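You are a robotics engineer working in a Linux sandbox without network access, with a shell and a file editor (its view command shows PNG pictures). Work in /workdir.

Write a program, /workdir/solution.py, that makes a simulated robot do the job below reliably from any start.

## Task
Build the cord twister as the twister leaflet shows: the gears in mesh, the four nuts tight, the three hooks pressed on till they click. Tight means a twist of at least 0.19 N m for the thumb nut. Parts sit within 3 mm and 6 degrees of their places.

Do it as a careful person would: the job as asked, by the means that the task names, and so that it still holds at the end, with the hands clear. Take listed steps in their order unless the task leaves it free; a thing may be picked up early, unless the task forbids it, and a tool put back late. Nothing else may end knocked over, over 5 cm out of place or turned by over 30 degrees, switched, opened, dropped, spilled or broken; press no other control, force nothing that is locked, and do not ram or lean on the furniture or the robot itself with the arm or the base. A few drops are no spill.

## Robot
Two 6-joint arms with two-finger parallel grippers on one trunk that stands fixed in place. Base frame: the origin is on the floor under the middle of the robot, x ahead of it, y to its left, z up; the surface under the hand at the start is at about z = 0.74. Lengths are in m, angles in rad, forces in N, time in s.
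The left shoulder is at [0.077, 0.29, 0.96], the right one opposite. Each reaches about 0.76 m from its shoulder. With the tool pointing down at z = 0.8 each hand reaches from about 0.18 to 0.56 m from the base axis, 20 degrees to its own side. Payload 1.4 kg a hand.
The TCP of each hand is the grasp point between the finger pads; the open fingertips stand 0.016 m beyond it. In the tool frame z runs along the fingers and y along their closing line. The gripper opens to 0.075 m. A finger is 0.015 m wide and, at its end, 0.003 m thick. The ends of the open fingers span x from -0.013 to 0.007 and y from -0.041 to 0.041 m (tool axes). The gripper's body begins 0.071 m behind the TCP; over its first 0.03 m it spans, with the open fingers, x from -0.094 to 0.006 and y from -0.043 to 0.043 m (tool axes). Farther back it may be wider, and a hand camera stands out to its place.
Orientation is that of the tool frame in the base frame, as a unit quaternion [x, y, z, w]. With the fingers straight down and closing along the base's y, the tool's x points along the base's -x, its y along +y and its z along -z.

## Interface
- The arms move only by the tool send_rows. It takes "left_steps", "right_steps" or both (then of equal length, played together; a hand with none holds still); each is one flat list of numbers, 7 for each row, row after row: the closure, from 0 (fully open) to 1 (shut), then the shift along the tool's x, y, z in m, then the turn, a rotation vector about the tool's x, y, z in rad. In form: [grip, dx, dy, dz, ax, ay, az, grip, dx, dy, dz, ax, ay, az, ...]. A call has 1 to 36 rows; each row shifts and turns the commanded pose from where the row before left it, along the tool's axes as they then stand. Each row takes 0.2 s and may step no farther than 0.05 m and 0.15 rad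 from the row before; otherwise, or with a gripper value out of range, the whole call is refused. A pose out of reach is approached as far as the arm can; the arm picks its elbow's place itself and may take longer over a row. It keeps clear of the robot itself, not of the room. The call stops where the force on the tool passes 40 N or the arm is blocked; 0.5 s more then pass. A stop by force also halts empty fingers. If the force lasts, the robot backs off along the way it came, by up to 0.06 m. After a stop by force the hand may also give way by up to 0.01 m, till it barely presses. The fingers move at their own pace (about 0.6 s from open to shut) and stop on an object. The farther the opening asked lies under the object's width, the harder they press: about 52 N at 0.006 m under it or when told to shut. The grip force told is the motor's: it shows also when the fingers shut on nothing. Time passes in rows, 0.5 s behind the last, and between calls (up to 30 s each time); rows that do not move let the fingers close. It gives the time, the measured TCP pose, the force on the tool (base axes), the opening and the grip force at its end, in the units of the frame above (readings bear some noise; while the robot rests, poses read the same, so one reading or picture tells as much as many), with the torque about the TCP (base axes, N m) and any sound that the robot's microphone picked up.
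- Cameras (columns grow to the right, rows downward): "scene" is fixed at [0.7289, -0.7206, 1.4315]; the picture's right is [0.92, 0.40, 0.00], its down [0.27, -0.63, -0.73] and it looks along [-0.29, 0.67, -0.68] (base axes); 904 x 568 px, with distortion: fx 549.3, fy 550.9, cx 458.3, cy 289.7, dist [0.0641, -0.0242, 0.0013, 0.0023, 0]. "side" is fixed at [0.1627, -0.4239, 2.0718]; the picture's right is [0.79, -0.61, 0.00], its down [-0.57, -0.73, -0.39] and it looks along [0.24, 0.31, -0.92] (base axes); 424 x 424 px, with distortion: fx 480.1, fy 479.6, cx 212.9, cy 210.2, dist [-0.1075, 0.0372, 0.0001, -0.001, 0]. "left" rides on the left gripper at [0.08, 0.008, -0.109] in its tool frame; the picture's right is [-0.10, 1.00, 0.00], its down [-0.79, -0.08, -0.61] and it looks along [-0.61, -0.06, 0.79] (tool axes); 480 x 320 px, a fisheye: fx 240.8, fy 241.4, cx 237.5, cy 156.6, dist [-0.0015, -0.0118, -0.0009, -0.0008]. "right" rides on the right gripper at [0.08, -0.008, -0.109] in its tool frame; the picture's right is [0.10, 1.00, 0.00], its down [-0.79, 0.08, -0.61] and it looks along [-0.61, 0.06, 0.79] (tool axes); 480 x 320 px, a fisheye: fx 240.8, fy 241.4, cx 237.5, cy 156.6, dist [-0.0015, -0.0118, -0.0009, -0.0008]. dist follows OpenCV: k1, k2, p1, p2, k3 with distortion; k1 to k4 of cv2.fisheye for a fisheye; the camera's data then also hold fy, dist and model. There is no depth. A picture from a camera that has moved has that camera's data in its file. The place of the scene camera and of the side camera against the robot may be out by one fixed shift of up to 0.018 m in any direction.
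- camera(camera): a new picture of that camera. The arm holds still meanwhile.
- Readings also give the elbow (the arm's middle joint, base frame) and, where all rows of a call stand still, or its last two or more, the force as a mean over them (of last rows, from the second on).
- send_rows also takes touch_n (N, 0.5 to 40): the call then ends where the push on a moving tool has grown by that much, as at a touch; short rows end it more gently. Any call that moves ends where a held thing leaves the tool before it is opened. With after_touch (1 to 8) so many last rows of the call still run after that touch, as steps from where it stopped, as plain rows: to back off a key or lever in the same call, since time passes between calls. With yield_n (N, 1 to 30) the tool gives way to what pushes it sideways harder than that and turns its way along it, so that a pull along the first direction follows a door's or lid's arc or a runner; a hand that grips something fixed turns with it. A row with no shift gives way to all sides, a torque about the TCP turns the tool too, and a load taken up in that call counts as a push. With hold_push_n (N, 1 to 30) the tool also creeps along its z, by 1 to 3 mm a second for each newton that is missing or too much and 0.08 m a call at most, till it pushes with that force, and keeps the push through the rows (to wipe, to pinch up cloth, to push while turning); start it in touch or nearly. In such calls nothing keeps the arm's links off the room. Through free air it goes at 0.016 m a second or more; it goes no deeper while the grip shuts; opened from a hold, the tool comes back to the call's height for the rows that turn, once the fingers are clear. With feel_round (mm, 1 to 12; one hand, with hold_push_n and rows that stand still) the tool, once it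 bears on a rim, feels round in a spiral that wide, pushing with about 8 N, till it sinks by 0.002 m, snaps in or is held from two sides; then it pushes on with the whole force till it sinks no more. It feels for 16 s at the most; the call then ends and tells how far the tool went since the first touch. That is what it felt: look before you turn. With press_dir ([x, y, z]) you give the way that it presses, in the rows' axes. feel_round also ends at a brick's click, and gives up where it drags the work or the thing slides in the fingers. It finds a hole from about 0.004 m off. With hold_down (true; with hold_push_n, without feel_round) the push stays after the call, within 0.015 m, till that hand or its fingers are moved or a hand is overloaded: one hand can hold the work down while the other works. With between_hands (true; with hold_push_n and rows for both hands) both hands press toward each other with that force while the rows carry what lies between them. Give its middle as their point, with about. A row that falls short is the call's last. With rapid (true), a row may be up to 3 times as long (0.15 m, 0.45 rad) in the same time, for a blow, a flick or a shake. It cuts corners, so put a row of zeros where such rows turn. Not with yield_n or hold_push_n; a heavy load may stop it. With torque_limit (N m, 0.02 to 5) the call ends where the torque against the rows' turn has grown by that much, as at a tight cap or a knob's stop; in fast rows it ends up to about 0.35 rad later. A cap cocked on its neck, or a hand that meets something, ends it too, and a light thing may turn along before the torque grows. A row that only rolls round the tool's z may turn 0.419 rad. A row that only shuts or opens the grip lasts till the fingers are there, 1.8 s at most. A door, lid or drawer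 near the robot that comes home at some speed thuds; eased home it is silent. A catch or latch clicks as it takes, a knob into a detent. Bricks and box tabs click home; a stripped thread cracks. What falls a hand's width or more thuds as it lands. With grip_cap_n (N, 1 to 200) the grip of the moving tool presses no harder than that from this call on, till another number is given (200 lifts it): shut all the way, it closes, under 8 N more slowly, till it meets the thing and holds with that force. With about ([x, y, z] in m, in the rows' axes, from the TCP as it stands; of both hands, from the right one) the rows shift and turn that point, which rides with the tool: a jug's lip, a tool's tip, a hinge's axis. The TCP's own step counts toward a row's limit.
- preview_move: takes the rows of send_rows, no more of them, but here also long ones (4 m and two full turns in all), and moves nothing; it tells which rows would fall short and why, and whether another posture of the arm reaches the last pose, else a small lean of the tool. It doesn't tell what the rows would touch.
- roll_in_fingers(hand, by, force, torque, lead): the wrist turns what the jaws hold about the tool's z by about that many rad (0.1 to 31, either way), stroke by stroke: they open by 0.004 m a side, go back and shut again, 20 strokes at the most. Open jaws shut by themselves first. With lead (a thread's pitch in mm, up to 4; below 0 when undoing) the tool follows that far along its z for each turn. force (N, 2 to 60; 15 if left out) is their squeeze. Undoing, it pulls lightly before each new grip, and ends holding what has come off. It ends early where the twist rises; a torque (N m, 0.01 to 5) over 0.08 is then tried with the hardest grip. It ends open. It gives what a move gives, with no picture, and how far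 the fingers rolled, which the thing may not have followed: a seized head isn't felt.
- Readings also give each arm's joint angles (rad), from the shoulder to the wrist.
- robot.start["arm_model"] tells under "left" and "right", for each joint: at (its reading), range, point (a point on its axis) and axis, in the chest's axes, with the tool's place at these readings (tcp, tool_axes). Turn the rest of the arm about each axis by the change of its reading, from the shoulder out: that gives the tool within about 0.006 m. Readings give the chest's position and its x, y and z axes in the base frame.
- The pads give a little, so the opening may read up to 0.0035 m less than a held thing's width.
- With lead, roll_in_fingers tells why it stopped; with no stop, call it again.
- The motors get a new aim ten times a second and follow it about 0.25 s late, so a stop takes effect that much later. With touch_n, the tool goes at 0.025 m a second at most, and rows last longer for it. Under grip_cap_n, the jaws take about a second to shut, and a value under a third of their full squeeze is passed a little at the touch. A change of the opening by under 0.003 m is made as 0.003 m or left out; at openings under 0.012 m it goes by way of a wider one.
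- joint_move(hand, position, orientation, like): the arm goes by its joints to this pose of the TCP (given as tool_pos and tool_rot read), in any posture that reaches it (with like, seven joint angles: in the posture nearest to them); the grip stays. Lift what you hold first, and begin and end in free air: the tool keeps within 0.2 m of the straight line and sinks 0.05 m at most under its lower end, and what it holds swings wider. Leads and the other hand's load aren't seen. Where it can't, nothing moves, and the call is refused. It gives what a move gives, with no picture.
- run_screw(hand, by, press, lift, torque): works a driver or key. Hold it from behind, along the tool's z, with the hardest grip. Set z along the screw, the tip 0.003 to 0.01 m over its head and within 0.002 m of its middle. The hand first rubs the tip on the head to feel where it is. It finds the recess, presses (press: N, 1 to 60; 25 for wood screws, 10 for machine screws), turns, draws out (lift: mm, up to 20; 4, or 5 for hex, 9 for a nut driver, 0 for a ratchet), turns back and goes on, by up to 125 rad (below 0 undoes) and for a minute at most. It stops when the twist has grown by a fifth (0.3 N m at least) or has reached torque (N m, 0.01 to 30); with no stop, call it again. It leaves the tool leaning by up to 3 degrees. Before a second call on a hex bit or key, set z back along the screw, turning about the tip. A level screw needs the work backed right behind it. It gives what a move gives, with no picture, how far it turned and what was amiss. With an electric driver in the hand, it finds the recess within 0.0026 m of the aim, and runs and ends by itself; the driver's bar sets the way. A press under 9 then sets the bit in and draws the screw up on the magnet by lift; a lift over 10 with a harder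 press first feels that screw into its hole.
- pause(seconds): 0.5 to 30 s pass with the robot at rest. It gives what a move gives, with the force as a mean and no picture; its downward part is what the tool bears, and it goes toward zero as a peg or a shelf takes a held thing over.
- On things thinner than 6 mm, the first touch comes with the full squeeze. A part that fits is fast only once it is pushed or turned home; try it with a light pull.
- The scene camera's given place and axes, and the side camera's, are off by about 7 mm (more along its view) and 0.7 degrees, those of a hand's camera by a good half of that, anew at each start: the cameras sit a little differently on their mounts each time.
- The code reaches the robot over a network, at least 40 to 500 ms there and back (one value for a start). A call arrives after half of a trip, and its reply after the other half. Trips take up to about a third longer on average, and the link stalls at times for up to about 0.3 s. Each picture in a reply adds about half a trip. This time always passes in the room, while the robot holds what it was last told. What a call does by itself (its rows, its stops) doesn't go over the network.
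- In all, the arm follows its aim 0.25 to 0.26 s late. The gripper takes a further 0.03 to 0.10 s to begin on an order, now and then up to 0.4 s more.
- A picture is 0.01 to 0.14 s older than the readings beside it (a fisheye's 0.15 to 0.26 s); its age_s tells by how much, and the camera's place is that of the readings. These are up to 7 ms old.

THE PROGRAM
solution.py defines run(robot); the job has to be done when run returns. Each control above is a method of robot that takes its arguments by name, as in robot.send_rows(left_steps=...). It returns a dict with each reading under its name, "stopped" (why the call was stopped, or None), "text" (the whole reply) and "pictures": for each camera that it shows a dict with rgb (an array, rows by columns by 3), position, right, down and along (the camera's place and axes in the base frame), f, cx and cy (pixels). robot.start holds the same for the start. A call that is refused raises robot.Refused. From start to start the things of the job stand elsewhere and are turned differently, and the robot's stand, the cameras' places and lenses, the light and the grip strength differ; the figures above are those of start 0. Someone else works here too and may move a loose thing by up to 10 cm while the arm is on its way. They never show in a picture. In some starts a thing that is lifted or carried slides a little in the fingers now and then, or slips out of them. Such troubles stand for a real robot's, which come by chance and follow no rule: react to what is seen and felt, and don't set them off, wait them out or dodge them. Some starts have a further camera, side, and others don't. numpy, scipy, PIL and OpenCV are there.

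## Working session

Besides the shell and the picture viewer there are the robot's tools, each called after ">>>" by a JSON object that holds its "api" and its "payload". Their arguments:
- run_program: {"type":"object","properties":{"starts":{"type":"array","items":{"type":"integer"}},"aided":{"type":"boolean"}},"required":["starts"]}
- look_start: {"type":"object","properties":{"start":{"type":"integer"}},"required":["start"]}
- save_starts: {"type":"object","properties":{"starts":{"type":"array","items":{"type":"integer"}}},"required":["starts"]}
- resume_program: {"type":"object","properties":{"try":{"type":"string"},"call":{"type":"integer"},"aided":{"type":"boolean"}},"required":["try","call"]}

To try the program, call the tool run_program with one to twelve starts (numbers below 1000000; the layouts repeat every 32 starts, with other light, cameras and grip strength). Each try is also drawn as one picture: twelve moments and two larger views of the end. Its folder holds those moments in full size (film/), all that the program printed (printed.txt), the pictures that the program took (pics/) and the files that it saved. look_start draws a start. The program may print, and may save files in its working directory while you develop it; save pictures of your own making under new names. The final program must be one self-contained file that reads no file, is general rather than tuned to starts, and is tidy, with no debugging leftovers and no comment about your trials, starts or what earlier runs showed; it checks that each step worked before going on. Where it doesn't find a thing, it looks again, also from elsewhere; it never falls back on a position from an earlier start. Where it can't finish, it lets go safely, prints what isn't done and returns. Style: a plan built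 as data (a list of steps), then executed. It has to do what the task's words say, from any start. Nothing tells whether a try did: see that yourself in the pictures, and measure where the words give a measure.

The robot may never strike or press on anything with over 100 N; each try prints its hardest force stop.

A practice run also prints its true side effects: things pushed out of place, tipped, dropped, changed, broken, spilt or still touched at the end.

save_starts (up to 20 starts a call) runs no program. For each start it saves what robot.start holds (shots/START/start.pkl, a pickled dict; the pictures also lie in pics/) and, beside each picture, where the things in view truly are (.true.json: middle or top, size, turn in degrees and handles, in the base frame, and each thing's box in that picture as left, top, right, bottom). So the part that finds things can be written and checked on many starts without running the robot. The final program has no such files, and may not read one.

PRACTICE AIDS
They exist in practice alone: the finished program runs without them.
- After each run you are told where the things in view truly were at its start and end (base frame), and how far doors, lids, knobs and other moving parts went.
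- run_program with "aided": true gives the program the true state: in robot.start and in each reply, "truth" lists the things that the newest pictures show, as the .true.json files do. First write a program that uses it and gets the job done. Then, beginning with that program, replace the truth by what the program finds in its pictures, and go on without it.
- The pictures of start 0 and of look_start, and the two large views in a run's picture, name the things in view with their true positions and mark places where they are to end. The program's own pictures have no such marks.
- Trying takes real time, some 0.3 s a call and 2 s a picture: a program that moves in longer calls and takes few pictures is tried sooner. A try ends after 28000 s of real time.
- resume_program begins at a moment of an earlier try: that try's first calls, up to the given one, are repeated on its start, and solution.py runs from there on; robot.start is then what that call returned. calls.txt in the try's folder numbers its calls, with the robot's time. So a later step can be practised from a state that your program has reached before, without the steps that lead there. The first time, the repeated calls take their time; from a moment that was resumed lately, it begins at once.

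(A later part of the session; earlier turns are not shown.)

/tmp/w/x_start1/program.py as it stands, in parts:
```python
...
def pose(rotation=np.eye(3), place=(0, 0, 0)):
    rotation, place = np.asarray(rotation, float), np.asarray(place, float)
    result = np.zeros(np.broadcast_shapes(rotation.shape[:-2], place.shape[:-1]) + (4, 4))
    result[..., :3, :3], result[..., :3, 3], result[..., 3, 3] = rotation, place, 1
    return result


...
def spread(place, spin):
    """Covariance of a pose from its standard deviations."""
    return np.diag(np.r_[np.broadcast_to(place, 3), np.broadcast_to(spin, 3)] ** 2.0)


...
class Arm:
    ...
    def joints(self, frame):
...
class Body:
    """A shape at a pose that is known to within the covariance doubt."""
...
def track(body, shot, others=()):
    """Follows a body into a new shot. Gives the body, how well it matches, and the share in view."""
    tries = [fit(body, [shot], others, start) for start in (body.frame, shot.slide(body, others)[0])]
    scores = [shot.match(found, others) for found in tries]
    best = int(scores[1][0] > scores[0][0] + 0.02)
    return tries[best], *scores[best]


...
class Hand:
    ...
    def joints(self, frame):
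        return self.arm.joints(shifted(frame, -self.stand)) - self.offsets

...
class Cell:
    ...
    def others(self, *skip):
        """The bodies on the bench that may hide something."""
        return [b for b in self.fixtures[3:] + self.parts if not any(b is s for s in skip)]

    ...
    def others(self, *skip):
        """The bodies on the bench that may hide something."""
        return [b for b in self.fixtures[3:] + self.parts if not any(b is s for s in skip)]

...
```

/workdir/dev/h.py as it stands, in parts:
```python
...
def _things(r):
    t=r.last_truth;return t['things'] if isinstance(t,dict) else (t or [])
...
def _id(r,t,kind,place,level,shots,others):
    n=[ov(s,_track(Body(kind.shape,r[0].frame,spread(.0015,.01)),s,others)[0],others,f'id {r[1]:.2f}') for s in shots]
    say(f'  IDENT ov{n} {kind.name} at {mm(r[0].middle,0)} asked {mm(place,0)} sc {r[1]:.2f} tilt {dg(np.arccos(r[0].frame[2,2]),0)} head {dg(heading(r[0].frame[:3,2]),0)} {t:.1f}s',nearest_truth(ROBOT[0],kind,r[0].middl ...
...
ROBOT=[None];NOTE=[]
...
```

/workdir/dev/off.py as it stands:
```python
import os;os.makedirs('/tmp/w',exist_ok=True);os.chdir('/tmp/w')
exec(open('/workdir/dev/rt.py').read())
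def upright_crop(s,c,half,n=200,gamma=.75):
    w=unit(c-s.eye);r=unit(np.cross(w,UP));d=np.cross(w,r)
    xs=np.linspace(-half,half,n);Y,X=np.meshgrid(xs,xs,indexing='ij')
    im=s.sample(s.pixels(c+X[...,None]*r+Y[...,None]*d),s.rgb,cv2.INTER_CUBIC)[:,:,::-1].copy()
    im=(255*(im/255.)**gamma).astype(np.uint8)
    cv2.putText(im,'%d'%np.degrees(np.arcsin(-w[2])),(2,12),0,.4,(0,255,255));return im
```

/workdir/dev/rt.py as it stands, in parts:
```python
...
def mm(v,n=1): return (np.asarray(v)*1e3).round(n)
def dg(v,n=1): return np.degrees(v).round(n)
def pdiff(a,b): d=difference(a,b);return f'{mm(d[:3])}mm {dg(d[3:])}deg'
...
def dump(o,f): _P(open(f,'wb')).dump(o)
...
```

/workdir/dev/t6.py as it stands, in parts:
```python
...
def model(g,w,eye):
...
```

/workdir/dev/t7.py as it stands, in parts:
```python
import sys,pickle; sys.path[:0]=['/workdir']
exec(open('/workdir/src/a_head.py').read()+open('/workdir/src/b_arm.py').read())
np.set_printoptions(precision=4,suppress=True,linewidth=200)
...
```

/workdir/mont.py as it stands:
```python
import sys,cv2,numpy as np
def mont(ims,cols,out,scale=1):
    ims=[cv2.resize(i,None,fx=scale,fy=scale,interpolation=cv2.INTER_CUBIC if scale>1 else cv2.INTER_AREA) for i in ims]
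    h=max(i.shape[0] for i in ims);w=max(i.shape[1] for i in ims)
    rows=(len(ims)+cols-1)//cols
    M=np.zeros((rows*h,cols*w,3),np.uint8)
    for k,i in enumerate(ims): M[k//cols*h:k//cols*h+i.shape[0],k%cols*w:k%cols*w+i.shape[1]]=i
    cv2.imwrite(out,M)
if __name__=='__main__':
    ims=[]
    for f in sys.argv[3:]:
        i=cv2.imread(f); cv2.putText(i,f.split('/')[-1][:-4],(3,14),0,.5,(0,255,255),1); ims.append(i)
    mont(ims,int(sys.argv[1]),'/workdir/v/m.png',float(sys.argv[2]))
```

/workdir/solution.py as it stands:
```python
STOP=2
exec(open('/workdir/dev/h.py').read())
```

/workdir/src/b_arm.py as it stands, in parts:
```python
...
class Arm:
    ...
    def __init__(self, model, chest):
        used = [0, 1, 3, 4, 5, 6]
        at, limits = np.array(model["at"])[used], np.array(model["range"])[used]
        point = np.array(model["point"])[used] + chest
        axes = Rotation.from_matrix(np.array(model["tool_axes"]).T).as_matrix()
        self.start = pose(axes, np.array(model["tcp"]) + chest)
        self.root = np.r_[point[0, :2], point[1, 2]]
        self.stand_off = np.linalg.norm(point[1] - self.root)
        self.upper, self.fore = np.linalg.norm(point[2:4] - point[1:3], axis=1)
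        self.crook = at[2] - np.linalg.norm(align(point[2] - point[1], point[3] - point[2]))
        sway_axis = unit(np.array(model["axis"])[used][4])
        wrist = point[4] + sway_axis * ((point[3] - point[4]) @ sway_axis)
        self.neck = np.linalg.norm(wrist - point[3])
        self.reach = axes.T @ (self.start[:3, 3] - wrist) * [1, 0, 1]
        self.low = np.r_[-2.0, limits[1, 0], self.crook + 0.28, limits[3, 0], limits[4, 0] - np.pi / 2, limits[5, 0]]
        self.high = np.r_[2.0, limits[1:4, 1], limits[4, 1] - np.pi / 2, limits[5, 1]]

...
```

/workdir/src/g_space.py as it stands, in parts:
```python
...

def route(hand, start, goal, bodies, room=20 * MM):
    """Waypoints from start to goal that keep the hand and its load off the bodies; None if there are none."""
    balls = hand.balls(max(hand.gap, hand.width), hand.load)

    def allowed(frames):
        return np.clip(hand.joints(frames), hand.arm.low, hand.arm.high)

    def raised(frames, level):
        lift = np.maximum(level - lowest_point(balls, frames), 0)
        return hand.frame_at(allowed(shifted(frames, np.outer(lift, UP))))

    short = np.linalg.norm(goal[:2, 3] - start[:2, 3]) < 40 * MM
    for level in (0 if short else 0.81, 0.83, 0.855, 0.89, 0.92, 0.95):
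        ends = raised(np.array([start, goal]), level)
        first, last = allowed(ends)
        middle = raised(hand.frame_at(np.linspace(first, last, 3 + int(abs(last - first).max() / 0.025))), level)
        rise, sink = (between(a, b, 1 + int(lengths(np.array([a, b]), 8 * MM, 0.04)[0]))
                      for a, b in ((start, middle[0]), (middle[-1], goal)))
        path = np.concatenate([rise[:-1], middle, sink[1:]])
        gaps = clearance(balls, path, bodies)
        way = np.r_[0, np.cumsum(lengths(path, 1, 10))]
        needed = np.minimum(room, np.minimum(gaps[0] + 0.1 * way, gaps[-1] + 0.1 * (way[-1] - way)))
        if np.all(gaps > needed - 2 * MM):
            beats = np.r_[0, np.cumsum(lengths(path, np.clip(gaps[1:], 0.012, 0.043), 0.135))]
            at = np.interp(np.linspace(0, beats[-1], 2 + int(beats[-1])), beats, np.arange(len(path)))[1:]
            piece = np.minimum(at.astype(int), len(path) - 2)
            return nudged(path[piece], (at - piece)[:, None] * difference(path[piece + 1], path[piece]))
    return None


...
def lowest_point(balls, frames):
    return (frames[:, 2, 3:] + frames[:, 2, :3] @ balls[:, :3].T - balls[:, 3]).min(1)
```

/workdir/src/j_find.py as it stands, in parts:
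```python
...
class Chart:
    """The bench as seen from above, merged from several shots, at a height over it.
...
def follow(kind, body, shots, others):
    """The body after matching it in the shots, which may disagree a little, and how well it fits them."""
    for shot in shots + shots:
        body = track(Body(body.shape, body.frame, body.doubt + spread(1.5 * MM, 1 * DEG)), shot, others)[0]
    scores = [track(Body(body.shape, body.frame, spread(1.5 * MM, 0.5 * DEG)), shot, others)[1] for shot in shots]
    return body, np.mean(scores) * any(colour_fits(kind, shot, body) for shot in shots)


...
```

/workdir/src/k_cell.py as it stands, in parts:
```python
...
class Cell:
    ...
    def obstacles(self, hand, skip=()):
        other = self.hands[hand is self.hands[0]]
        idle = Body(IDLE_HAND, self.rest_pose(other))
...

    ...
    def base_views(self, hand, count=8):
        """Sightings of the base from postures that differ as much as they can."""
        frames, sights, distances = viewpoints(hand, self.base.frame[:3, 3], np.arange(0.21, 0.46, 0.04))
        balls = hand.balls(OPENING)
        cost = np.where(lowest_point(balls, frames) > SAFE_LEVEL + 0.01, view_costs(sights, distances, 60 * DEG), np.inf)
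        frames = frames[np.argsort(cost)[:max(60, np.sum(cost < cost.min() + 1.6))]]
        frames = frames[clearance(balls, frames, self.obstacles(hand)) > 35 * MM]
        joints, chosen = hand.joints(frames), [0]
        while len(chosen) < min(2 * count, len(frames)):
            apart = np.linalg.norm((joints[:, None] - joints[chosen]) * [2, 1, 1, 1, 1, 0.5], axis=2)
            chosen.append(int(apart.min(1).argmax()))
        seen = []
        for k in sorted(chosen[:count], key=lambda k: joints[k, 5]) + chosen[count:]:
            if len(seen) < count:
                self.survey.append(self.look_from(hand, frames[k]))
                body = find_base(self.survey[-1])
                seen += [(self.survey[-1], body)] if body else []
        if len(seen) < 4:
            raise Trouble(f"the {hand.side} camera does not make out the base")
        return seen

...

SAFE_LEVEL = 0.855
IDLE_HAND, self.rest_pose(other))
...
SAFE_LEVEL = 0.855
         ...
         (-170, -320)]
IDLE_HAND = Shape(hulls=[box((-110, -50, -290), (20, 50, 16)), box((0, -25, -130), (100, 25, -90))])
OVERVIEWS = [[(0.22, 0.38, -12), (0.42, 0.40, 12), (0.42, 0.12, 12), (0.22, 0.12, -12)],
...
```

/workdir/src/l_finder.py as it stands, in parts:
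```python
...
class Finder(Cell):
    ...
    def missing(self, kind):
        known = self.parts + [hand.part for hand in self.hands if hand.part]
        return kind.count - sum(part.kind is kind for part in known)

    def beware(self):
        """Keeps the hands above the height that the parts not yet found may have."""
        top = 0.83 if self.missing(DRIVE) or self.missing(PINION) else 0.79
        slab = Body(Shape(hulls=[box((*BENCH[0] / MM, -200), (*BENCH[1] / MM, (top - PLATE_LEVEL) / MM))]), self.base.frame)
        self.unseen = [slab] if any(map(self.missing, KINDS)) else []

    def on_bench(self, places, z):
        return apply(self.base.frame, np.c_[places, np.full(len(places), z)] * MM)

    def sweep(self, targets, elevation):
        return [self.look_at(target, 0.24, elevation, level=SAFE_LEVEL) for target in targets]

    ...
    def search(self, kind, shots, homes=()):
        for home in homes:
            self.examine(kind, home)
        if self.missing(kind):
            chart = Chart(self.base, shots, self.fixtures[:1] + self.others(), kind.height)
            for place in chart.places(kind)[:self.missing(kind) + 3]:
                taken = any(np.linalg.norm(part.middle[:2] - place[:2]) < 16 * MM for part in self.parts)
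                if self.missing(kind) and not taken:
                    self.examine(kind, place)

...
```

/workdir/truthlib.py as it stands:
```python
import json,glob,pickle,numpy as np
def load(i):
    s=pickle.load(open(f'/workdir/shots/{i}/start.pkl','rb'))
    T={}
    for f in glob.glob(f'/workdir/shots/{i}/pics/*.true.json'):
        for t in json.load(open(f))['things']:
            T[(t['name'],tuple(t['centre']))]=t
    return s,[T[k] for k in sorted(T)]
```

```bash
cd /workdir; python - <<'EOF'
p='src/k_cell.py';s=open(p).read()
a=s.index('SAFE_LEVEL = 0.855\nIDLE_HAND, self');b=s.index('IDLE_HAND = Shape')
s=s[:a]+'SAFE_LEVEL = 0.855\n'+s[b:];open(p,'w').write(s)
EOF
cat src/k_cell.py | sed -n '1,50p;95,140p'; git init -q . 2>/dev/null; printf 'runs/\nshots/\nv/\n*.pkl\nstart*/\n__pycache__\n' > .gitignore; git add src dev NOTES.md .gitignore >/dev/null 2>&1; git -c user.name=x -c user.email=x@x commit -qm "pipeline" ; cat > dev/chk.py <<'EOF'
# crude undefined-name / unused check
import ast,glob,builtins,sys
src=''.join(open(f).read() for f in sorted(glob.glob('/workdir/src/*.py')))
t=ast.parse(src);bound=set(dir(builtins));used={}
for n in ast.walk(t):
    if isinstance(n,(ast.FunctionDef,ast.ClassDef)): bound.add(n.name)
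    elif isinstance(n,ast.arg): bound.add(n.arg)
    elif isinstance(n,ast.alias): bound.add((n.asname or n.name).split('.')[0])
    elif isinstance(n,ast.ExceptHandler) and n.name: bound.add(n.name)
    elif isinstance(n,ast.Name):
        if isinstance(n.ctx,ast.Store): bound.add(n.id)
        else: used[n.id]=n.lineno
attrs={n.attr for n in ast.walk(t) if isinstance(n,ast.Attribute) and isinstance(n.ctx,ast.Load)}
print('undefined',{k:v for k,v in used.items() if k not in bound})
defs={n.name for n in ast.walk(t) if isinstance(n,(ast.FunctionDef,ast.ClassDef))}|{x.id for n in t.body if isinstance(n,ast.Assign) for tt in n.targets for x in ast.walk(tt) if isinstance(x,ast.Name)}
print('unused',[d for d in defs if d not in used and d not in attrs and not d.startswith('__') and d!='run'])
st={n.attr for n in ast.walk(t) if isinstance(n,ast.Attribute) and isinstance(n.ctx,ast.Store)}
print('self.x undefined',{n.attr for n in ast.walk(t) if isinstance(n,ast.Attribute) and isinstance(n.value,ast.Name) and n.value.id in('self','hand','part','seat','kind','move','builder') and n.attr not in st|defs})
print('attrs unused',st-attrs)
print('long',[i+1 for i,l in enumerate(src.split('\n')) if len(l)>125],'lines',src.count('\n'))
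EOF
python dev/chk.py
```

```text
# ---------------------------------------------------------------- the work cell

class Cell:
    """The two hands and what is known about the bench."""

    def __init__(self, robot):
        self.robot = robot
        self.hands = [Hand(robot, "left"), Hand(robot, "right")]
        self.fixtures = [Body(STAND, pose()), Body(TABLE, pose(place=(0.4, 0, PLATE_LEVEL)))]
        self.base, self.parts, self.unseen, self.survey = None, [], [], []

    def obstacles(self, hand, skip=()):
        other = self.hands[hand is self.hands[0]]
        idle = Body(IDLE_HAND, self.rest_pose(other))
        return [b for b in self.fixtures + self.parts + self.unseen + [idle] if not any(b is s for s in skip)]

    def others(self, *skip):
        """The bodies on the bench that may hide something."""
        return [b for b in self.fixtures[3:] + self.parts if not any(b is s for s in skip)]

    def rest_pose(self, hand):
        return pose(tool_axes(0.5 * np.sign(hand.arm.root[1]), 0), hand.arm.root * [0, 1.42, 0] + [0.28, 0, 0.98])

    def travel(self, hand, goal, rest=2):
        """Takes the hand through free air to the goal, with the other one out of the way."""
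        other = self.hands[hand is self.hands[0]]
        if np.linalg.norm(difference(other.aim, self.rest_pose(other))[:3]) > 0.02:
            self.park(other)
        self.move(hand, goal, rest)

    def park(self, hand):
        self.move(hand, self.rest_pose(hand), 1)

    def move(self, hand, goal, rest):
        for patience in (1, 2, 3):
            path = route(hand, hand.aim, hand.within_reach(goal), self.obstacles(hand))
            if path is None:
                raise Trouble(f"the {hand.side} hand finds no free way")
            stopped = hand.play(path, rest=rest)
            if not stopped and lengths(np.array([hand.frame, hand.aim]), 5 * MM, 1.1 * DEG)[0] < patience:
                return
            if stopped not in (None, "out of reach"):
                break
            hand.command = hand.reading
        raise Trouble(f"the {hand.side} hand did not get to its place: {stopped or 'it lags behind'}")

    def look_from(self, hand, frame):
        self.travel(hand, frame, rest=3)
        return hand.look()
            apart = np.linalg.norm((joints[:, None] - joints[chosen]) * [2, 1, 1, 1, 1, 0.5], axis=2)
            chosen.append(int(apart.min(1).argmax()))
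        seen = []
        for k in sorted(chosen[:count], key=lambda k: joints[k, 5]) + chosen[count:]:
            if len(seen) < count:
                self.survey.append(self.look_from(hand, frames[k]))
                body = find_base(self.survey[-1])
                seen += [(self.survey[-1], body)] if body else []
        if len(seen) < 4:
            raise Trouble(f"the {hand.side} camera does not make out the base")
        return seen

    def look_at(self, target, distance, elevation=55, unlike=(), skip=(), level=0.0):
        """A picture of the target from a clear viewpoint, at about the distance and elevation asked for.

        unlike are earlier shots whose line of sight is to be avoided. The hand stays above the level.
        """
        options = []
        probes = target + box(*np.array([(-10, -10, -2), (10, 10, 6)]) * MM)
        for hand in self.hands:
            frames, sights, distances = viewpoints(hand, target, distance + np.arange(0, 0.3, 0.03), sides=(-20, 0, 20))
            balls, bodies = hand.balls(OPENING, hand.load), self.obstacles(hand)
            cost = view_costs(sights, distances, elevation * DEG) + 0.15 * abs(hand.joints(frames) - hand.joints(hand.aim)).sum(1)
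            for shot in unlike:
                cost += 3 * np.clip(1 - np.arccos(np.clip(sights @ unit(target - shot.eye), -1, 1)) / (40 * DEG), 0, 1)
            order = np.argsort(np.where(lowest_point(balls, frames) > level, cost, np.inf))[:600]
            screens = [b for b in self.others(*skip) if b.distance(target[None], 0.1)[0] < 0.1]
            free = (k for piece in np.array_split(order, 10) if len(piece)
                    for k in piece[clearance(balls, frames[piece], bodies) > 18 * MM])
            for k in itertools.islice(free, 60):
                hidden = np.any([b.hides(target - distances[k] * sights[k], probes) for b in screens], 0)
                options.append((cost[k] + 6 * np.mean(hidden), hand, frames[k]))
                if not np.any(hidden):
                    break
        if not options:
            raise Trouble("no camera can be brought to look there")
        _, hand, frame = min(options, key=lambda option: option[0])
        return self.look_from(hand, frame)


SAFE_LEVEL = 0.855
IDLE_HAND = Shape(hulls=[box((-110, -50, -290), (20, 50, 16)), box((0, -25, -130), (100, 25, -90))])
OVERVIEWS = [[(0.22, 0.38, -12), (0.42, 0.40, 12), (0.42, 0.12, 12), (0.22, 0.12, -12)],
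             [(0.25, 0.25, -10), (0.33, 0.50, 0), (0.46, 0.27, 22), (0.33, 0.02, 5)]]
undefined {}
unused []
self.x undefined set()
attrs unused set()
long [1158, 1384, 1629, 1830, 1938] lines 1966bash: git: command not found
```

```bash
cd /workdir; rm -f .gitignore; python - <<'EOF'
p='src/k_cell.py';s=open(p).read()
s=s.replace("self.base, self.parts, self.unseen, self.survey = None, [], [], []","self.base, self.parts, self.survey = None, [], []\n        self.level = HIGH_LEVEL").replace("self.parts + self.unseen + [idle]","self.parts + [idle]")
s=s.replace('"""The two hands and what is known about the bench."""','"""The two hands and what is known about the bench. level is the height that the hands travel and look above."""')
s=s.replace("self.obstacles(hand))\n            if path is None","self.obstacles(hand), self.level)\n            if path is None")
s=s.replace("SAFE_LEVEL = 0.855\n","LOW_LEVEL, HIGH_LEVEL = 0.806, 0.85\n").replace("SAFE_LEVEL + 0.01","HIGH_LEVEL + 0.015")
s=s.replace("skip=(), level=0.0):","skip=()):").replace("is to be avoided. The hand stays above the level.","is to be avoided, and skip bodies that may hide the target.").replace("lowest_point(balls, frames) > level","lowest_point(balls, frames) > self.level")
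open(p,'w').write(s)
p='src/g_space.py';s=open(p).read()
s=s.replace("def route(hand, start, goal, bodies, room=20 * MM):","def route(hand, start, goal, bodies, least_level, room=20 * MM):").replace("for level in (0 if short else 0.81, 0.83, 0.855, 0.89, 0.92, 0.95):","for level in [0] * int(short) + list(np.arange(least_level, 0.97, 0.025)):")
open(p,'w').write(s)
p='src/l_finder.py';s=open(p).read()
a=s.index("        top = 0.83 if");b=s.index("    def on_bench")
s=s[:a]+"        self.level = HIGH_LEVEL if self.missing(DRIVE) or self.missing(PINION) else LOW_LEVEL\n\n"+s[b:]
s=s.replace(", level=SAFE_LEVEL)",")")
open(p,'w').write(s)
EOF
python dev/chk.py; mkdir -p bak; cp -r src bak/01; sed -i 's/STOP=2/STOP=99/' solution.py
```

```text
undefined {}
unused []
self.x undefined set()
attrs unused set()
long [1158, 1385, 1628, 1829, 1937] lines 1965
```

>>> {"api": "run_program", "payload": {"starts": [5,0], "aided": true}}

```text
start 5: the program ran to its end; ended at 898 s after 434 calls; force stops 0; side effects: none; picture: runs/028_start5/film.png
truly, at the start (base frame, m): drive gear middle [0.539, 0.395, 0.783], turned 103.0 degrees; small gear middle [0.415, 0.29, 0.8], turned -90.0 degrees; small gear middle [0.355, 0.29, 0.8], turned -90.0 degrees; small gear middle [0.295, 0.29, 0.8], turned -90.0 degrees; spacer middle [0.373, -0.033, 0.766], turned 15.0 degrees; spacer middle [0.323, -0.025, 0.766], turned -96.0 degrees; spacer middle [0.312, -0.184, 0.766], turned 34.0 degrees; spacer middle [0.307, -0.138, 0.766], turned 159.0 degrees; gear cover middle [0.472, -0.107, 0.775], turned -90.0 degrees; thumb nut middle [0.322, 0.023, 0.755], turned -70.0 degrees; thumb nut middle [0.229, 0.132, 0.751], turned 63.0 degrees; thumb nut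 middle [0.341, -0.265, 0.747], turned 42.0 degrees; thumb nut middle [0.396, -0.224, 0.747], turned -178.0 degrees; strand hook middle [0.257, 0.218, 0.756], turned 117.0 degrees; strand hook middle [0.284, 0.355, 0.756], turned -38.0 degrees; strand hook middle [0.274, 0.396, 0.756], turned 25.0 degrees
truly, at the end (base frame, m): drive gear middle [0.539, 0.395, 0.783], turned 103.0 degrees; small gear middle [0.415, 0.29, 0.8], turned -90.0 degrees; small gear middle [0.355, 0.29, 0.8], turned -90.0 degrees; small gear middle [0.295, 0.29, 0.8], turned -90.0 degrees; spacer middle [0.373, -0.033, 0.766], turned 15.0 degrees; spacer middle [0.323, -0.025, 0.766], turned -96.0 degrees; spacer middle [0.312, -0.184, 0.766], turned 34.0 degrees; spacer middle [0.307, -0.138, 0.766], turned 159.0 degrees; gear cover middle [0.472, -0.107, 0.775], turned -90.0 degrees; thumb nut middle [0.322, 0.023, 0.755], turned -70.0 degrees; thumb nut middle [0.229, 0.132, 0.751], turned 63.0 degrees; thumb nut middle [0.341, -0.265, 0.747], turned 42.0 degrees; thumb nut middle [0.396, -0.224, 0.747], turned -178.0 degrees; strand hook middle [0.257, 0.218, 0.756], turned 117.0 degrees; strand hook middle [0.284, 0.355, 0.756], turned -38.0 degrees; strand hook middle [0.274, 0.396, 0.756], turned 25.0 degrees
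#187 find the parts: a cover is nowhere to be seen
#235 find the parts: a cover is nowhere to be seen
#283 find the parts: a cover is nowhere to be seen
#331 find the parts: a cover is nowhere to be seen
#381 find the parts: a cover is nowhere to be seen
#432 find the parts: a cover is nowhere to be seen
left 21 find the parts [] calls 434 real 588 cpu 69

start 0: the program ran to its end; ended at 148 s after 110 calls; force stops 0; side effects: none; picture: runs/028_start0/film.png
truly, at the start (base frame, m): drive gear middle [0.637, 0.277, 0.783], turned -48.0 degrees; small gear middle [0.515, 0.14, 0.8], turned -90.0 degrees; small gear middle [0.455, 0.14, 0.8], turned -90.0 degrees; small gear middle [0.395, 0.14, 0.8], turned -90.0 degrees; spacer middle [0.677, -0.11, 0.758], turned 127.0 degrees; spacer middle [0.359, 0.049, 0.766], turned -117.0 degrees; spacer middle [0.396, -0.399, 0.758], turned -148.0 degrees; spacer middle [0.342, -0.395, 0.758], turned 29.0 degrees; gear cover middle [0.572, -0.257, 0.775], turned -90.0 degrees; thumb nut middle [0.406, 0.077, 0.755], turned -73.0 degrees; thumb nut middle [0.499, -0.155, 0.755], turned -48.0 degrees; thumb nut middle [0.428, -0.299, 0.755], turned -90.0 degrees; thumb nut middle [0.588, -0.422, 0.747], turned -23.0 degrees; strand hook middle [0.363, 0.289, 0.75], turned 6.0 degrees; strand hook middle [0.518, 0.192, 0.756], turned -30.0 degrees; strand hook middle [0.352, 0.196, 0.756], turned 113.0 degrees
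truly, at the end (base frame, m): drive gear middle [0.637, 0.277, 0.783], turned -48.0 degrees; small gear middle [0.515, 0.14, 0.8], turned -90.0 degrees; small gear middle [0.455, 0.14, 0.8], turned -90.0 degrees; small gear middle [0.395, 0.14, 0.8], turned -90.0 degrees; spacer middle [0.677, -0.11, 0.758], turned 127.0 degrees; spacer middle [0.359, 0.049, 0.766], turned -117.0 degrees; spacer middle [0.396, -0.399, 0.758], turned -148.0 degrees; spacer middle [0.342, -0.395, 0.758], turned 29.0 degrees; gear cover middle [0.572, -0.257, 0.775], turned -90.0 degrees; thumb nut middle [0.406, 0.077, 0.755], turned -73.0 degrees; thumb nut middle [0.499, -0.155, 0.755], turned -48.0 degrees; thumb nut middle [0.428, -0.299, 0.755], turned -90.0 degrees; thumb nut middle [0.588, -0.422, 0.747], turned -23.0 degrees; strand hook middle [0.363, 0.289, 0.75], turned 6.0 degrees; strand hook middle [0.518, 0.192, 0.756], turned -30.0 degrees; strand hook middle [0.352, 0.196, 0.756], turned 113.0 degrees
#15 find the base: the right hand did not get to its place: out of reach
#35 find the base: the right hand did not get to its place: out of reach
#53 find the base: the right hand did not get to its place: out of reach
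#71 find the base: the right hand did not get to its place: out of reach
#89 find the base: the right hand did not get to its place: out of reach
#107 find the base: the right hand did not get to its place: out of reach
left 22 find the base [] calls 110 real 98 cpu 2
```

```bash
cd /workdir; cut -c1-420 runs/028_start0/log.txt | sed -n 10,20p; grep -v '^#' runs/028_start5/log.txt | cut -c1-200 | head -32; python mont.py 6 0.7 runs/028_start5/ov/00[0-9].jpg runs/028_start5/ov/01[01].jpg
```

```text
#9 camera left
#10 t=15.2 send_rows l 10  p=[281.7 423.9 978.8] F=[0.6, 0.4, 1.8] T=[-0.03, 0.03, 0.0] w=74.9 g=0.1 
#11 t=17.1 send_rows r 7  p=[ 278.9 -381.   937.1] F=[0.3, -0.2, -0.5] T=[0.03, 0.04, 0.0] w=74.9 g=0.1 
#12 camera right
#13 t=19.6 send_rows r 9  p=[ 528.2 -398.4  953.9] F=[-4.0, 0.7, -2.2] T=[-0.03, -0.27, -0.01] w=74.9 g=0.0 
#14 t=20.4 send_rows r 4  p=[ 523.5 -399.5  952.9] F=[-4.0, 1.0, -2.8] T=[-0.1, -0.28, -0.02] w=74.9 g=0.0 right hand out of reach, approached as far as the arm can: row 1 (row 1: joint 4 at its end (1 is at the shoulder); short by 0.007 m and 0.035 rad)
#15 t=21.1 send_rows r 4  p=[ 522.  -398.7  953.2] F=[-1.4, -1.2, -2.3] T=[-0.07, -0.34, 0.02] w=74.9 g=0.0 right hand out of reach, approached as far as the arm can: row 1 (row 1: joint 4 at its end (1 is at the shoulder); short by 0.008 m and 0.052 rad)
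!!! find the base: the right hand did not get to its place: out of reach
#16 t=23.1 send_rows r 7  p=[ 257.5 -422.6 1006.6] F=[0.9, -1.2, 0.1] T=[0.03, 0.01, 0.02] w=74.9 g=0.1 
#17 t=24.1 send_rows r 2  p=[ 281.3 -429.   977. ] F=[1.6, -0.6, 0.2] T=[-0.01, 0.02, 0.01] w=74.9 g=0.1 
#18 t=26.1 send_rows l 7  p=[276.2 380.  936.2] F=[-0.5, -0.8, 0.4] T=[0.02, 0.0, 0.03] w=74.9 g=0.2 
== checkpoint 0 call 0 find the base real 0 cpu 1
== checkpoint 1 call 55 find the parts real 73 cpu 5
  IDENT ov[0, 1] drive gear at [544. 394. 783.] asked [548. 395. 778.] sc 0.68 tilt 1.0 head -153.0 3.4s TRUE [-5.  1.  0.] tilt 0 yaw 103.0
  IDENT ov[2, 3] small gear at [417. 288. 801.] asked [418. 286. 790.] sc 0.77 tilt 0.0 head 146.0 2.6s TRUE [-2.  2. -1.] tilt 0 yaw -90.0
  IDENT ov[4, 5] small gear at [359. 288. 800.] asked [358. 286. 790.] sc 0.73 tilt 0.0 head -65.0 2.5s TRUE [-4.  2. -0.] tilt 0 yaw -90.0
  IDENT ov[6, 7] small gear at [297. 288. 800.] asked [298. 286. 790.] sc 0.71 tilt 0.0 head 19.0 2.5s TRUE [-2.  2.  0.] tilt 0 yaw -90.0
  IDENT ov[8, 9] thumb nut at [323.  18. 755.] asked [325.  19. 756.] sc 0.85 tilt 4.0 head 4.0 1.5s TRUE [-1.  5.  0.] tilt 0 yaw -70.0
  IDENT ov[10, 11] thumb nut at [ 336. -275.  747.] asked [ 336. -273.  748.] sc 0.51 tilt 4.0 head 41.0 1.5s TRUE [ 5. 10. -0.] tilt 0 yaw 42.0
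  IDENT ov[12, 13] thumb nut at [ 394. -233.  743.] asked [ 394. -233.  748.] sc 0.82 tilt 4.0 head -7.0 1.6s TRUE [2. 9. 4.] tilt 0 yaw -178.0
  IDENT ov[14, 15] thumb nut at [229. 131. 754.] asked [229. 130. 748.] sc 0.72 tilt 59.0 head 178.0 1.5s TRUE [-0.  1. -3.] tilt 54 yaw 63.0
  IDENT ov[16, 17] spacer at [326. -30. 766.] asked [325. -27. 762.] sc 0.82 tilt 1.0 head 107.0 1.0s TRUE [-3.  5. -0.] tilt 0 yaw -96.0
  IDENT ov[18, 19] spacer at [374. -40. 766.] asked [375. -37. 762.] sc 0.83 tilt 1.0 head 103.0 1.0s TRUE [-1.  7. -0.] tilt 0 yaw 15.0
  IDENT ov[20, 21] spacer at [ 309. -144.  769.] asked [ 304. -145.  762.] sc 0.85 tilt 1.0 head 99.0 1.0s TRUE [-2.  6. -3.] tilt 0 yaw 159.0
  IDENT ov[22, 23] spacer at [ 311. -192.  770.] asked [ 308. -187.  762.] sc 0.88 tilt 1.0 head 100.0 0.9s TRUE [ 1.  8. -4.] tilt 0 yaw 34.0
  IDENT ov[24, 25] hook at [286. 351. 753.] asked [282. 350. 756.] sc 0.35 tilt 92.0 head 40.0 1.6s TRUE [-2.  4.  3.] tilt 90 yaw -38.0
  IDENT ov[26, 27] hook at [275. 226. 766.] asked [275. 224. 756.] sc 0.32 tilt 47.0 head 43.0 1.7s TRUE [-18.  -8. -10.] tilt 90 yaw 117.0
  IDENT ov[28, 29] hook at [278. 396. 754.] asked [276. 392. 756.] sc 0.44 tilt 88.0 head 113.0 1.7s TRUE [-4. -0.  2.] tilt 90 yaw 25.0
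!!! find the parts: a cover is nowhere to be seen
!!! find the parts: a cover is nowhere to be seen
!!! find the parts: a cover is nowhere to be seen
!!! find the parts: a cover is nowhere to be seen
!!! find the parts: a cover is nowhere to be seen
!!! find the parts: a cover is nowhere to be seen
== checkpoint 1e call 432
```

View /workdir/v/m.png

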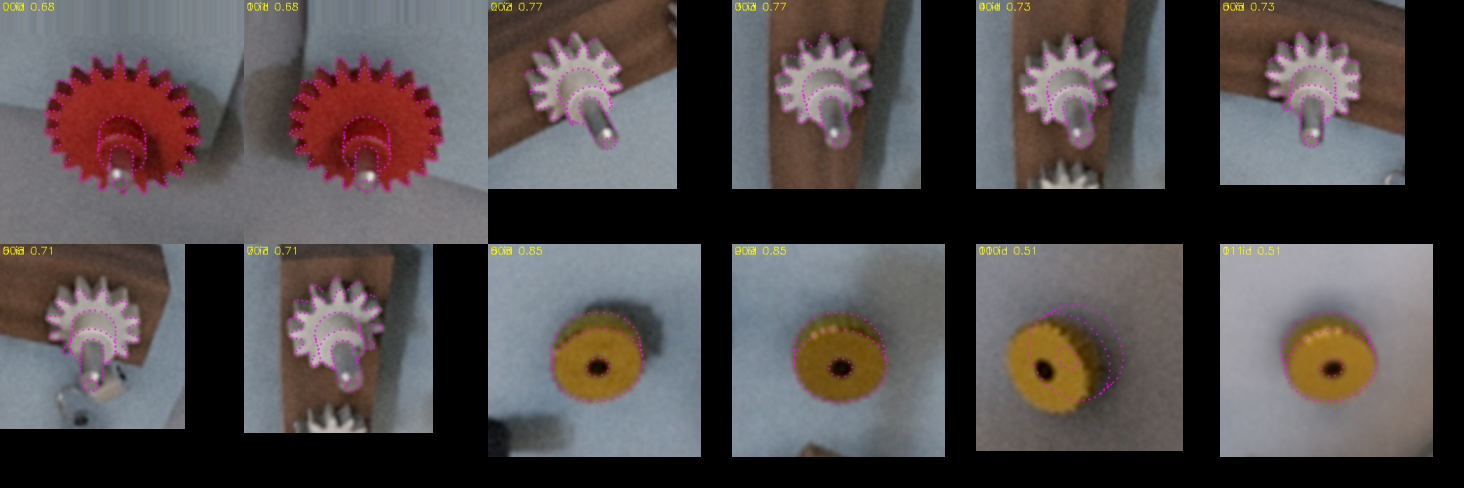

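```bash
cd /workdir; cat > dev/t33.py <<'EOF'
exec(open('/workdir/dev/off.py').read())
import truthlib
for i in (0,5,18,23,26,2):
    st,_=truthlib.load(i)
    for side in('left','right'):
        m=st['arm_model'][side];a=Arm(m,np.array(st['chest position']))
        if i==0: print(m)
        R=pose(Rotation.from_quat(st[side+'_tool_rot']).as_matrix(),st[side+'_tool_pos'])
        print(i,side,mm(a.root),mm([a.stand_off,a.upper,a.fore,a.neck]),mm(a.reach),'crook',dg(a.crook,2),'q',dg(a.joints(R)[1:3],2),dg(np.array(st[side+'_joint angles'])[[1,3]],2),pdiff(a.start,R))
EOF
python dev/t33.py; cat runs/027_start26/o.txt | head -12
```

```text
{'at': [0.50649, 0.21328, 0.0, 1.5701, 1.35734, 1.57516, 0.50457], 'range': [[-2.58309, 3.01942], [-1.53589, 2.05949], [0.0, 0.0], [0.03491, 3.05433], [-1.53589, 1.53589], [0.03491, 3.10669], [-2.05949, 2.05949]], 'point': [[0.06, 0.3, -0.0409], [0.0775, 0.2903, 0.0], [0.0775, 0.2903, 0.0], [0.1264, 0.2632, 0.258], [0.3469, 0.1409, 0.265], [0.3815, 0.1217, 0.191], [0.347, 0.141, 0.1557]], 'axis': [[0.0, 0.0, -1.0], [0.4851, 0.8745, 0.0], [0.0, 0.0, 0.0], [0.4851, 0.8745, 0.0], [0.4851, 0.8745, 0.0], [0.8745, -0.4851, 0.0009], [-0.0029, -0.0034, 1.0]], 'slides': [False, False, False, False, False, False, False], 'tcp': [0.3034, 0.1415, 0.0246], 'tool_axes': [[-1.0, 0.0019, -0.0029], [0.0018, 1.0, 0.0034], [0.0029, 0.0034, -1.0]]}
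0 left [ 60.  299.9 960. ] [ 20.  264.  252.2  74. ] [ 44.   -0.  166.2] crook 13.78 q [12.15 90.04] [12.2  90.01] [ 0.1 -0.2 -0. ]mm [-0.   0.1  0. ]deg
{'at': [0.5414, 0.27506, 0.0, 1.49226, 1.37061, 1.57202, 0.53966], 'range': [[-2.58309, 3.01942], [-1.53589, 2.05949], [0.0, 0.0], [0.03491, 3.05433], [-1.53589, 1.53589], [0.03491, 3.10669], [-2.05949, 2.05949]], 'point': [[0.06, -0.3, -0.0409], [0.0771, -0.2897, 0.0], [0.0771, -0.2897, 0.0], [0.1386, -0.2527, 0.2541], [0.3545, -0.1229, 0.2651], [0.3886, -0.1024, 0.1913], [0.3549, -0.1227, 0.1558]], 'axis': [[0.0, 0.0, 1.0], [-0.5153, 0.857, 0.0], [0.0, 0.0, 0.0], [-0.5153, 0.857, 0.0], [-0.5153, 0.857, 0.0], [-0.857, -0.5153, -0.0037], [0.0038, 0.0009, -1.0]], 'slides': [False, False, False, False, False, False, False], 'tcp': [0.3114, -0.1227, 0.0247], 'tool_axes': [[-1.0, -0.0016, -0.0038], [-0.0016, 1.0, 0.0009], [0.0038, 0.0009, -1.0]]}
0 right [  60.  -300.1  960. ] [ 20.  264.  252.2  73.9] [ 44.   -0.  166.3] crook 13.77 q [15.75 85.57] [15.81 85.49] [ 0.  -0.2  0.2]mm [-0.1  0.  -0. ]deg
5 left [ 60.  300.1 960. ] [ 20.  264.  252.3  74. ] [ 44.    0.  166.2] crook 13.75 q [ 5.25 92.64] [ 5.21 92.7 ] [-0.1  0.1 -0.1]mm [-0. -0.  0.]deg
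5 right [  60.  -299.9  960. ] [ 20.  264.  252.3  74.1] [ 44.    0.  166.3] crook 13.75 q [19.31 80.84] [19.31 80.79] [0.  0.2 0.1]mm [ 0.  0. -0.]deg
18 left [ 60.3 300.1 960.1] [ 19.9 264.  252.3  73.9] [ 44.    0.  166.3] crook 13.76 q [19.49 80.66] [19.48 80.62] [0.3 0.3 0.1]mm [ 0. -0.  0.]deg
18 right [  60.3 -299.9  960.1] [ 20.  264.  252.3  74. ] [ 44.1  -0.  166.3] crook 13.76 q [16.7  84.31] [16.9 84. ] [0.4 0.2 0.2]mm [-0.1  0.1  0. ]deg
23 left [ 60.  300.  960.1] [ 20.  264.  252.3  74. ] [ 44.    0.  166.3] crook 13.74 q [ 9.74 92.95] [ 9.8  92.88] [-0.1  0.1 -0. ]mm [0.  0.1 0.1]deg
23 right [  60.  -300.   960.1] [ 20.  264.  252.2  74. ] [ 44.   -0.  166.3] crook 13.76 q [ 5.26 98.62] [ 5.21 98.72] [ 0.2 -0.1  0. ]mm [-0.1 -0.1  0. ]deg
26 left [ 60.  300.  959.9] [ 20.  264.  252.3  74. ] [ 44.   -0.  166.3] crook 13.75 q [ 3.95 99.58] [ 3.9  99.58] [0.  0.2 0. ]mm [ 0.1 -0.  -0.1]deg
26 right [  60.  -300.   959.9] [ 20.  264.  252.2  74. ] [ 44.   -0.  166.3] crook 13.75 q [ 5.07 92.24] [ 4.98 92.3 ] [ 0.1 -0.1 -0.1]mm [-0.1 -0.   0. ]deg
2 left [ 59.9 300.  960. ] [ 20.  264.  252.2  74. ] [ 44.    0.  166.3] crook 13.73 q [11.82 90.47] [11.8  90.58] [-0.4  0.1 -0. ]mm [-0.  0.  0.]deg
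2 right [  59.9 -300.   960. ] [ 20.  264.  252.1  74. ] [ 44.    0.  166.2] crook 13.74 q [25.16 72.63] [25.1  72.71] [-0.2  0.   0.1]mm [ 0.  0. -0.]deg
12 60 x 480.0 q 59.2 59.2 [ 1.1 -0.8  0.8]mm [-0.4  0.1 -0.3]deg None
12 40 x 522.0 q 38.6 38.6 [ 1.4 -1.1  1.7]mm [-0.4  0.1 -0.3]deg None
12 30 x 537.0 q 29.3 29.5 [ 1.2 -0.8  1.9]mm [-0.  -0.3 -0. ]deg None
12 22 x 546.0 q 21.3 21.1 [ 1.7 -1.1  1.2]mm [ 0.  -0.3  0. ]deg None
12 16 x 551.0 q 15.2 15.0 [ 1.4 -0.3  1.4]mm [ 0.  -0.3  0. ]deg None
12 10 x 555.0 q 9.6 8.6 [ 6.7 -0.8  1.3]mm [ 0.  -1.6  0. ]deg None
12 22 x 546.0 q 21.1 21.2 [-1.2  0.2 -1.2]mm [-0.   0.6  0.1]deg None
12 40 x 522.0 q 39.8 39.6 [-0.4 -0.1  0. ]mm [-0.   0.3  0.1]deg None
12 16 x 551.0 q 17.4 17.0 [-0.5  0.6  1.4]mm [-0.  -0.2  0.1]deg None
12 60 x 480.0 q 59.5 59.6 [0.1 0.3 0. ]mm [-0.   0.2  0.1]deg None
45 60 x 652.0 q 59.6 59.6 [-0.   0.2  0.3]mm [-0.1  0.2 -0. ]deg None
45 40 x 691.0 q 39.1 39.0 [ 2.  -0.3  1.8]mm [-0.  -0.2  0.1]deg None
```

```bash
cd /workdir; python - <<'EOF'
p='src/b_arm.py';s=open(p).read()
s=s.replace('np.array(model["range"])[used]\n','np.array(model["range"])[used] + [0.05, -0.05]\n');open(p,'w').write(s)
p='src/l_finder.py';s=open(p).read()
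s=s.replace('''            chart = Chart(self.base, shots, self.fixtures[:1] + self.others(), kind.height)
''','''            screens = [body for body in self.fixtures[:1] + self.others() if (kind, body.shape) != (LID, RAILS)]
            chart = Chart(self.base, shots, screens, kind.height)
''');open(p,'w').write(s)
p='src/j_find.py';s=open(p).read()
s=s.replace('''body.doubt + spread(1.5 * MM, 1 * DEG)), shot, others)[0]
    scores = [track(Body(body.shape, body.frame, spread(1.5 * MM, 0.5 * DEG))''','''body.doubt + spread(3 * MM, 1 * DEG)), shot, others)[0]
    scores = [track(Body(body.shape, body.frame, spread(3 * MM, 0.5 * DEG))''');open(p,'w').write(s)
p='dev/h.py';s=open(p).read()
s=s.replace("spread(.0015,.01)),s,others)[0],others,f'id {r[1]:.2f}') for s in shots]","spread(.003,.01)),s,others)[0],others,f'id {r[1]:.2f}') for s in shots]\n    os.makedirs('id',exist_ok=True);dump((kind,place,level,shots,others,_things(ROBOT[0])),f'id/{n[0]:03d}.pkl')")
open(p,'w').write(s)
EOF
python mont.py 6 0.8 runs/028_start5/ov/02[4-9].jpg
```

```text
(no output)
```

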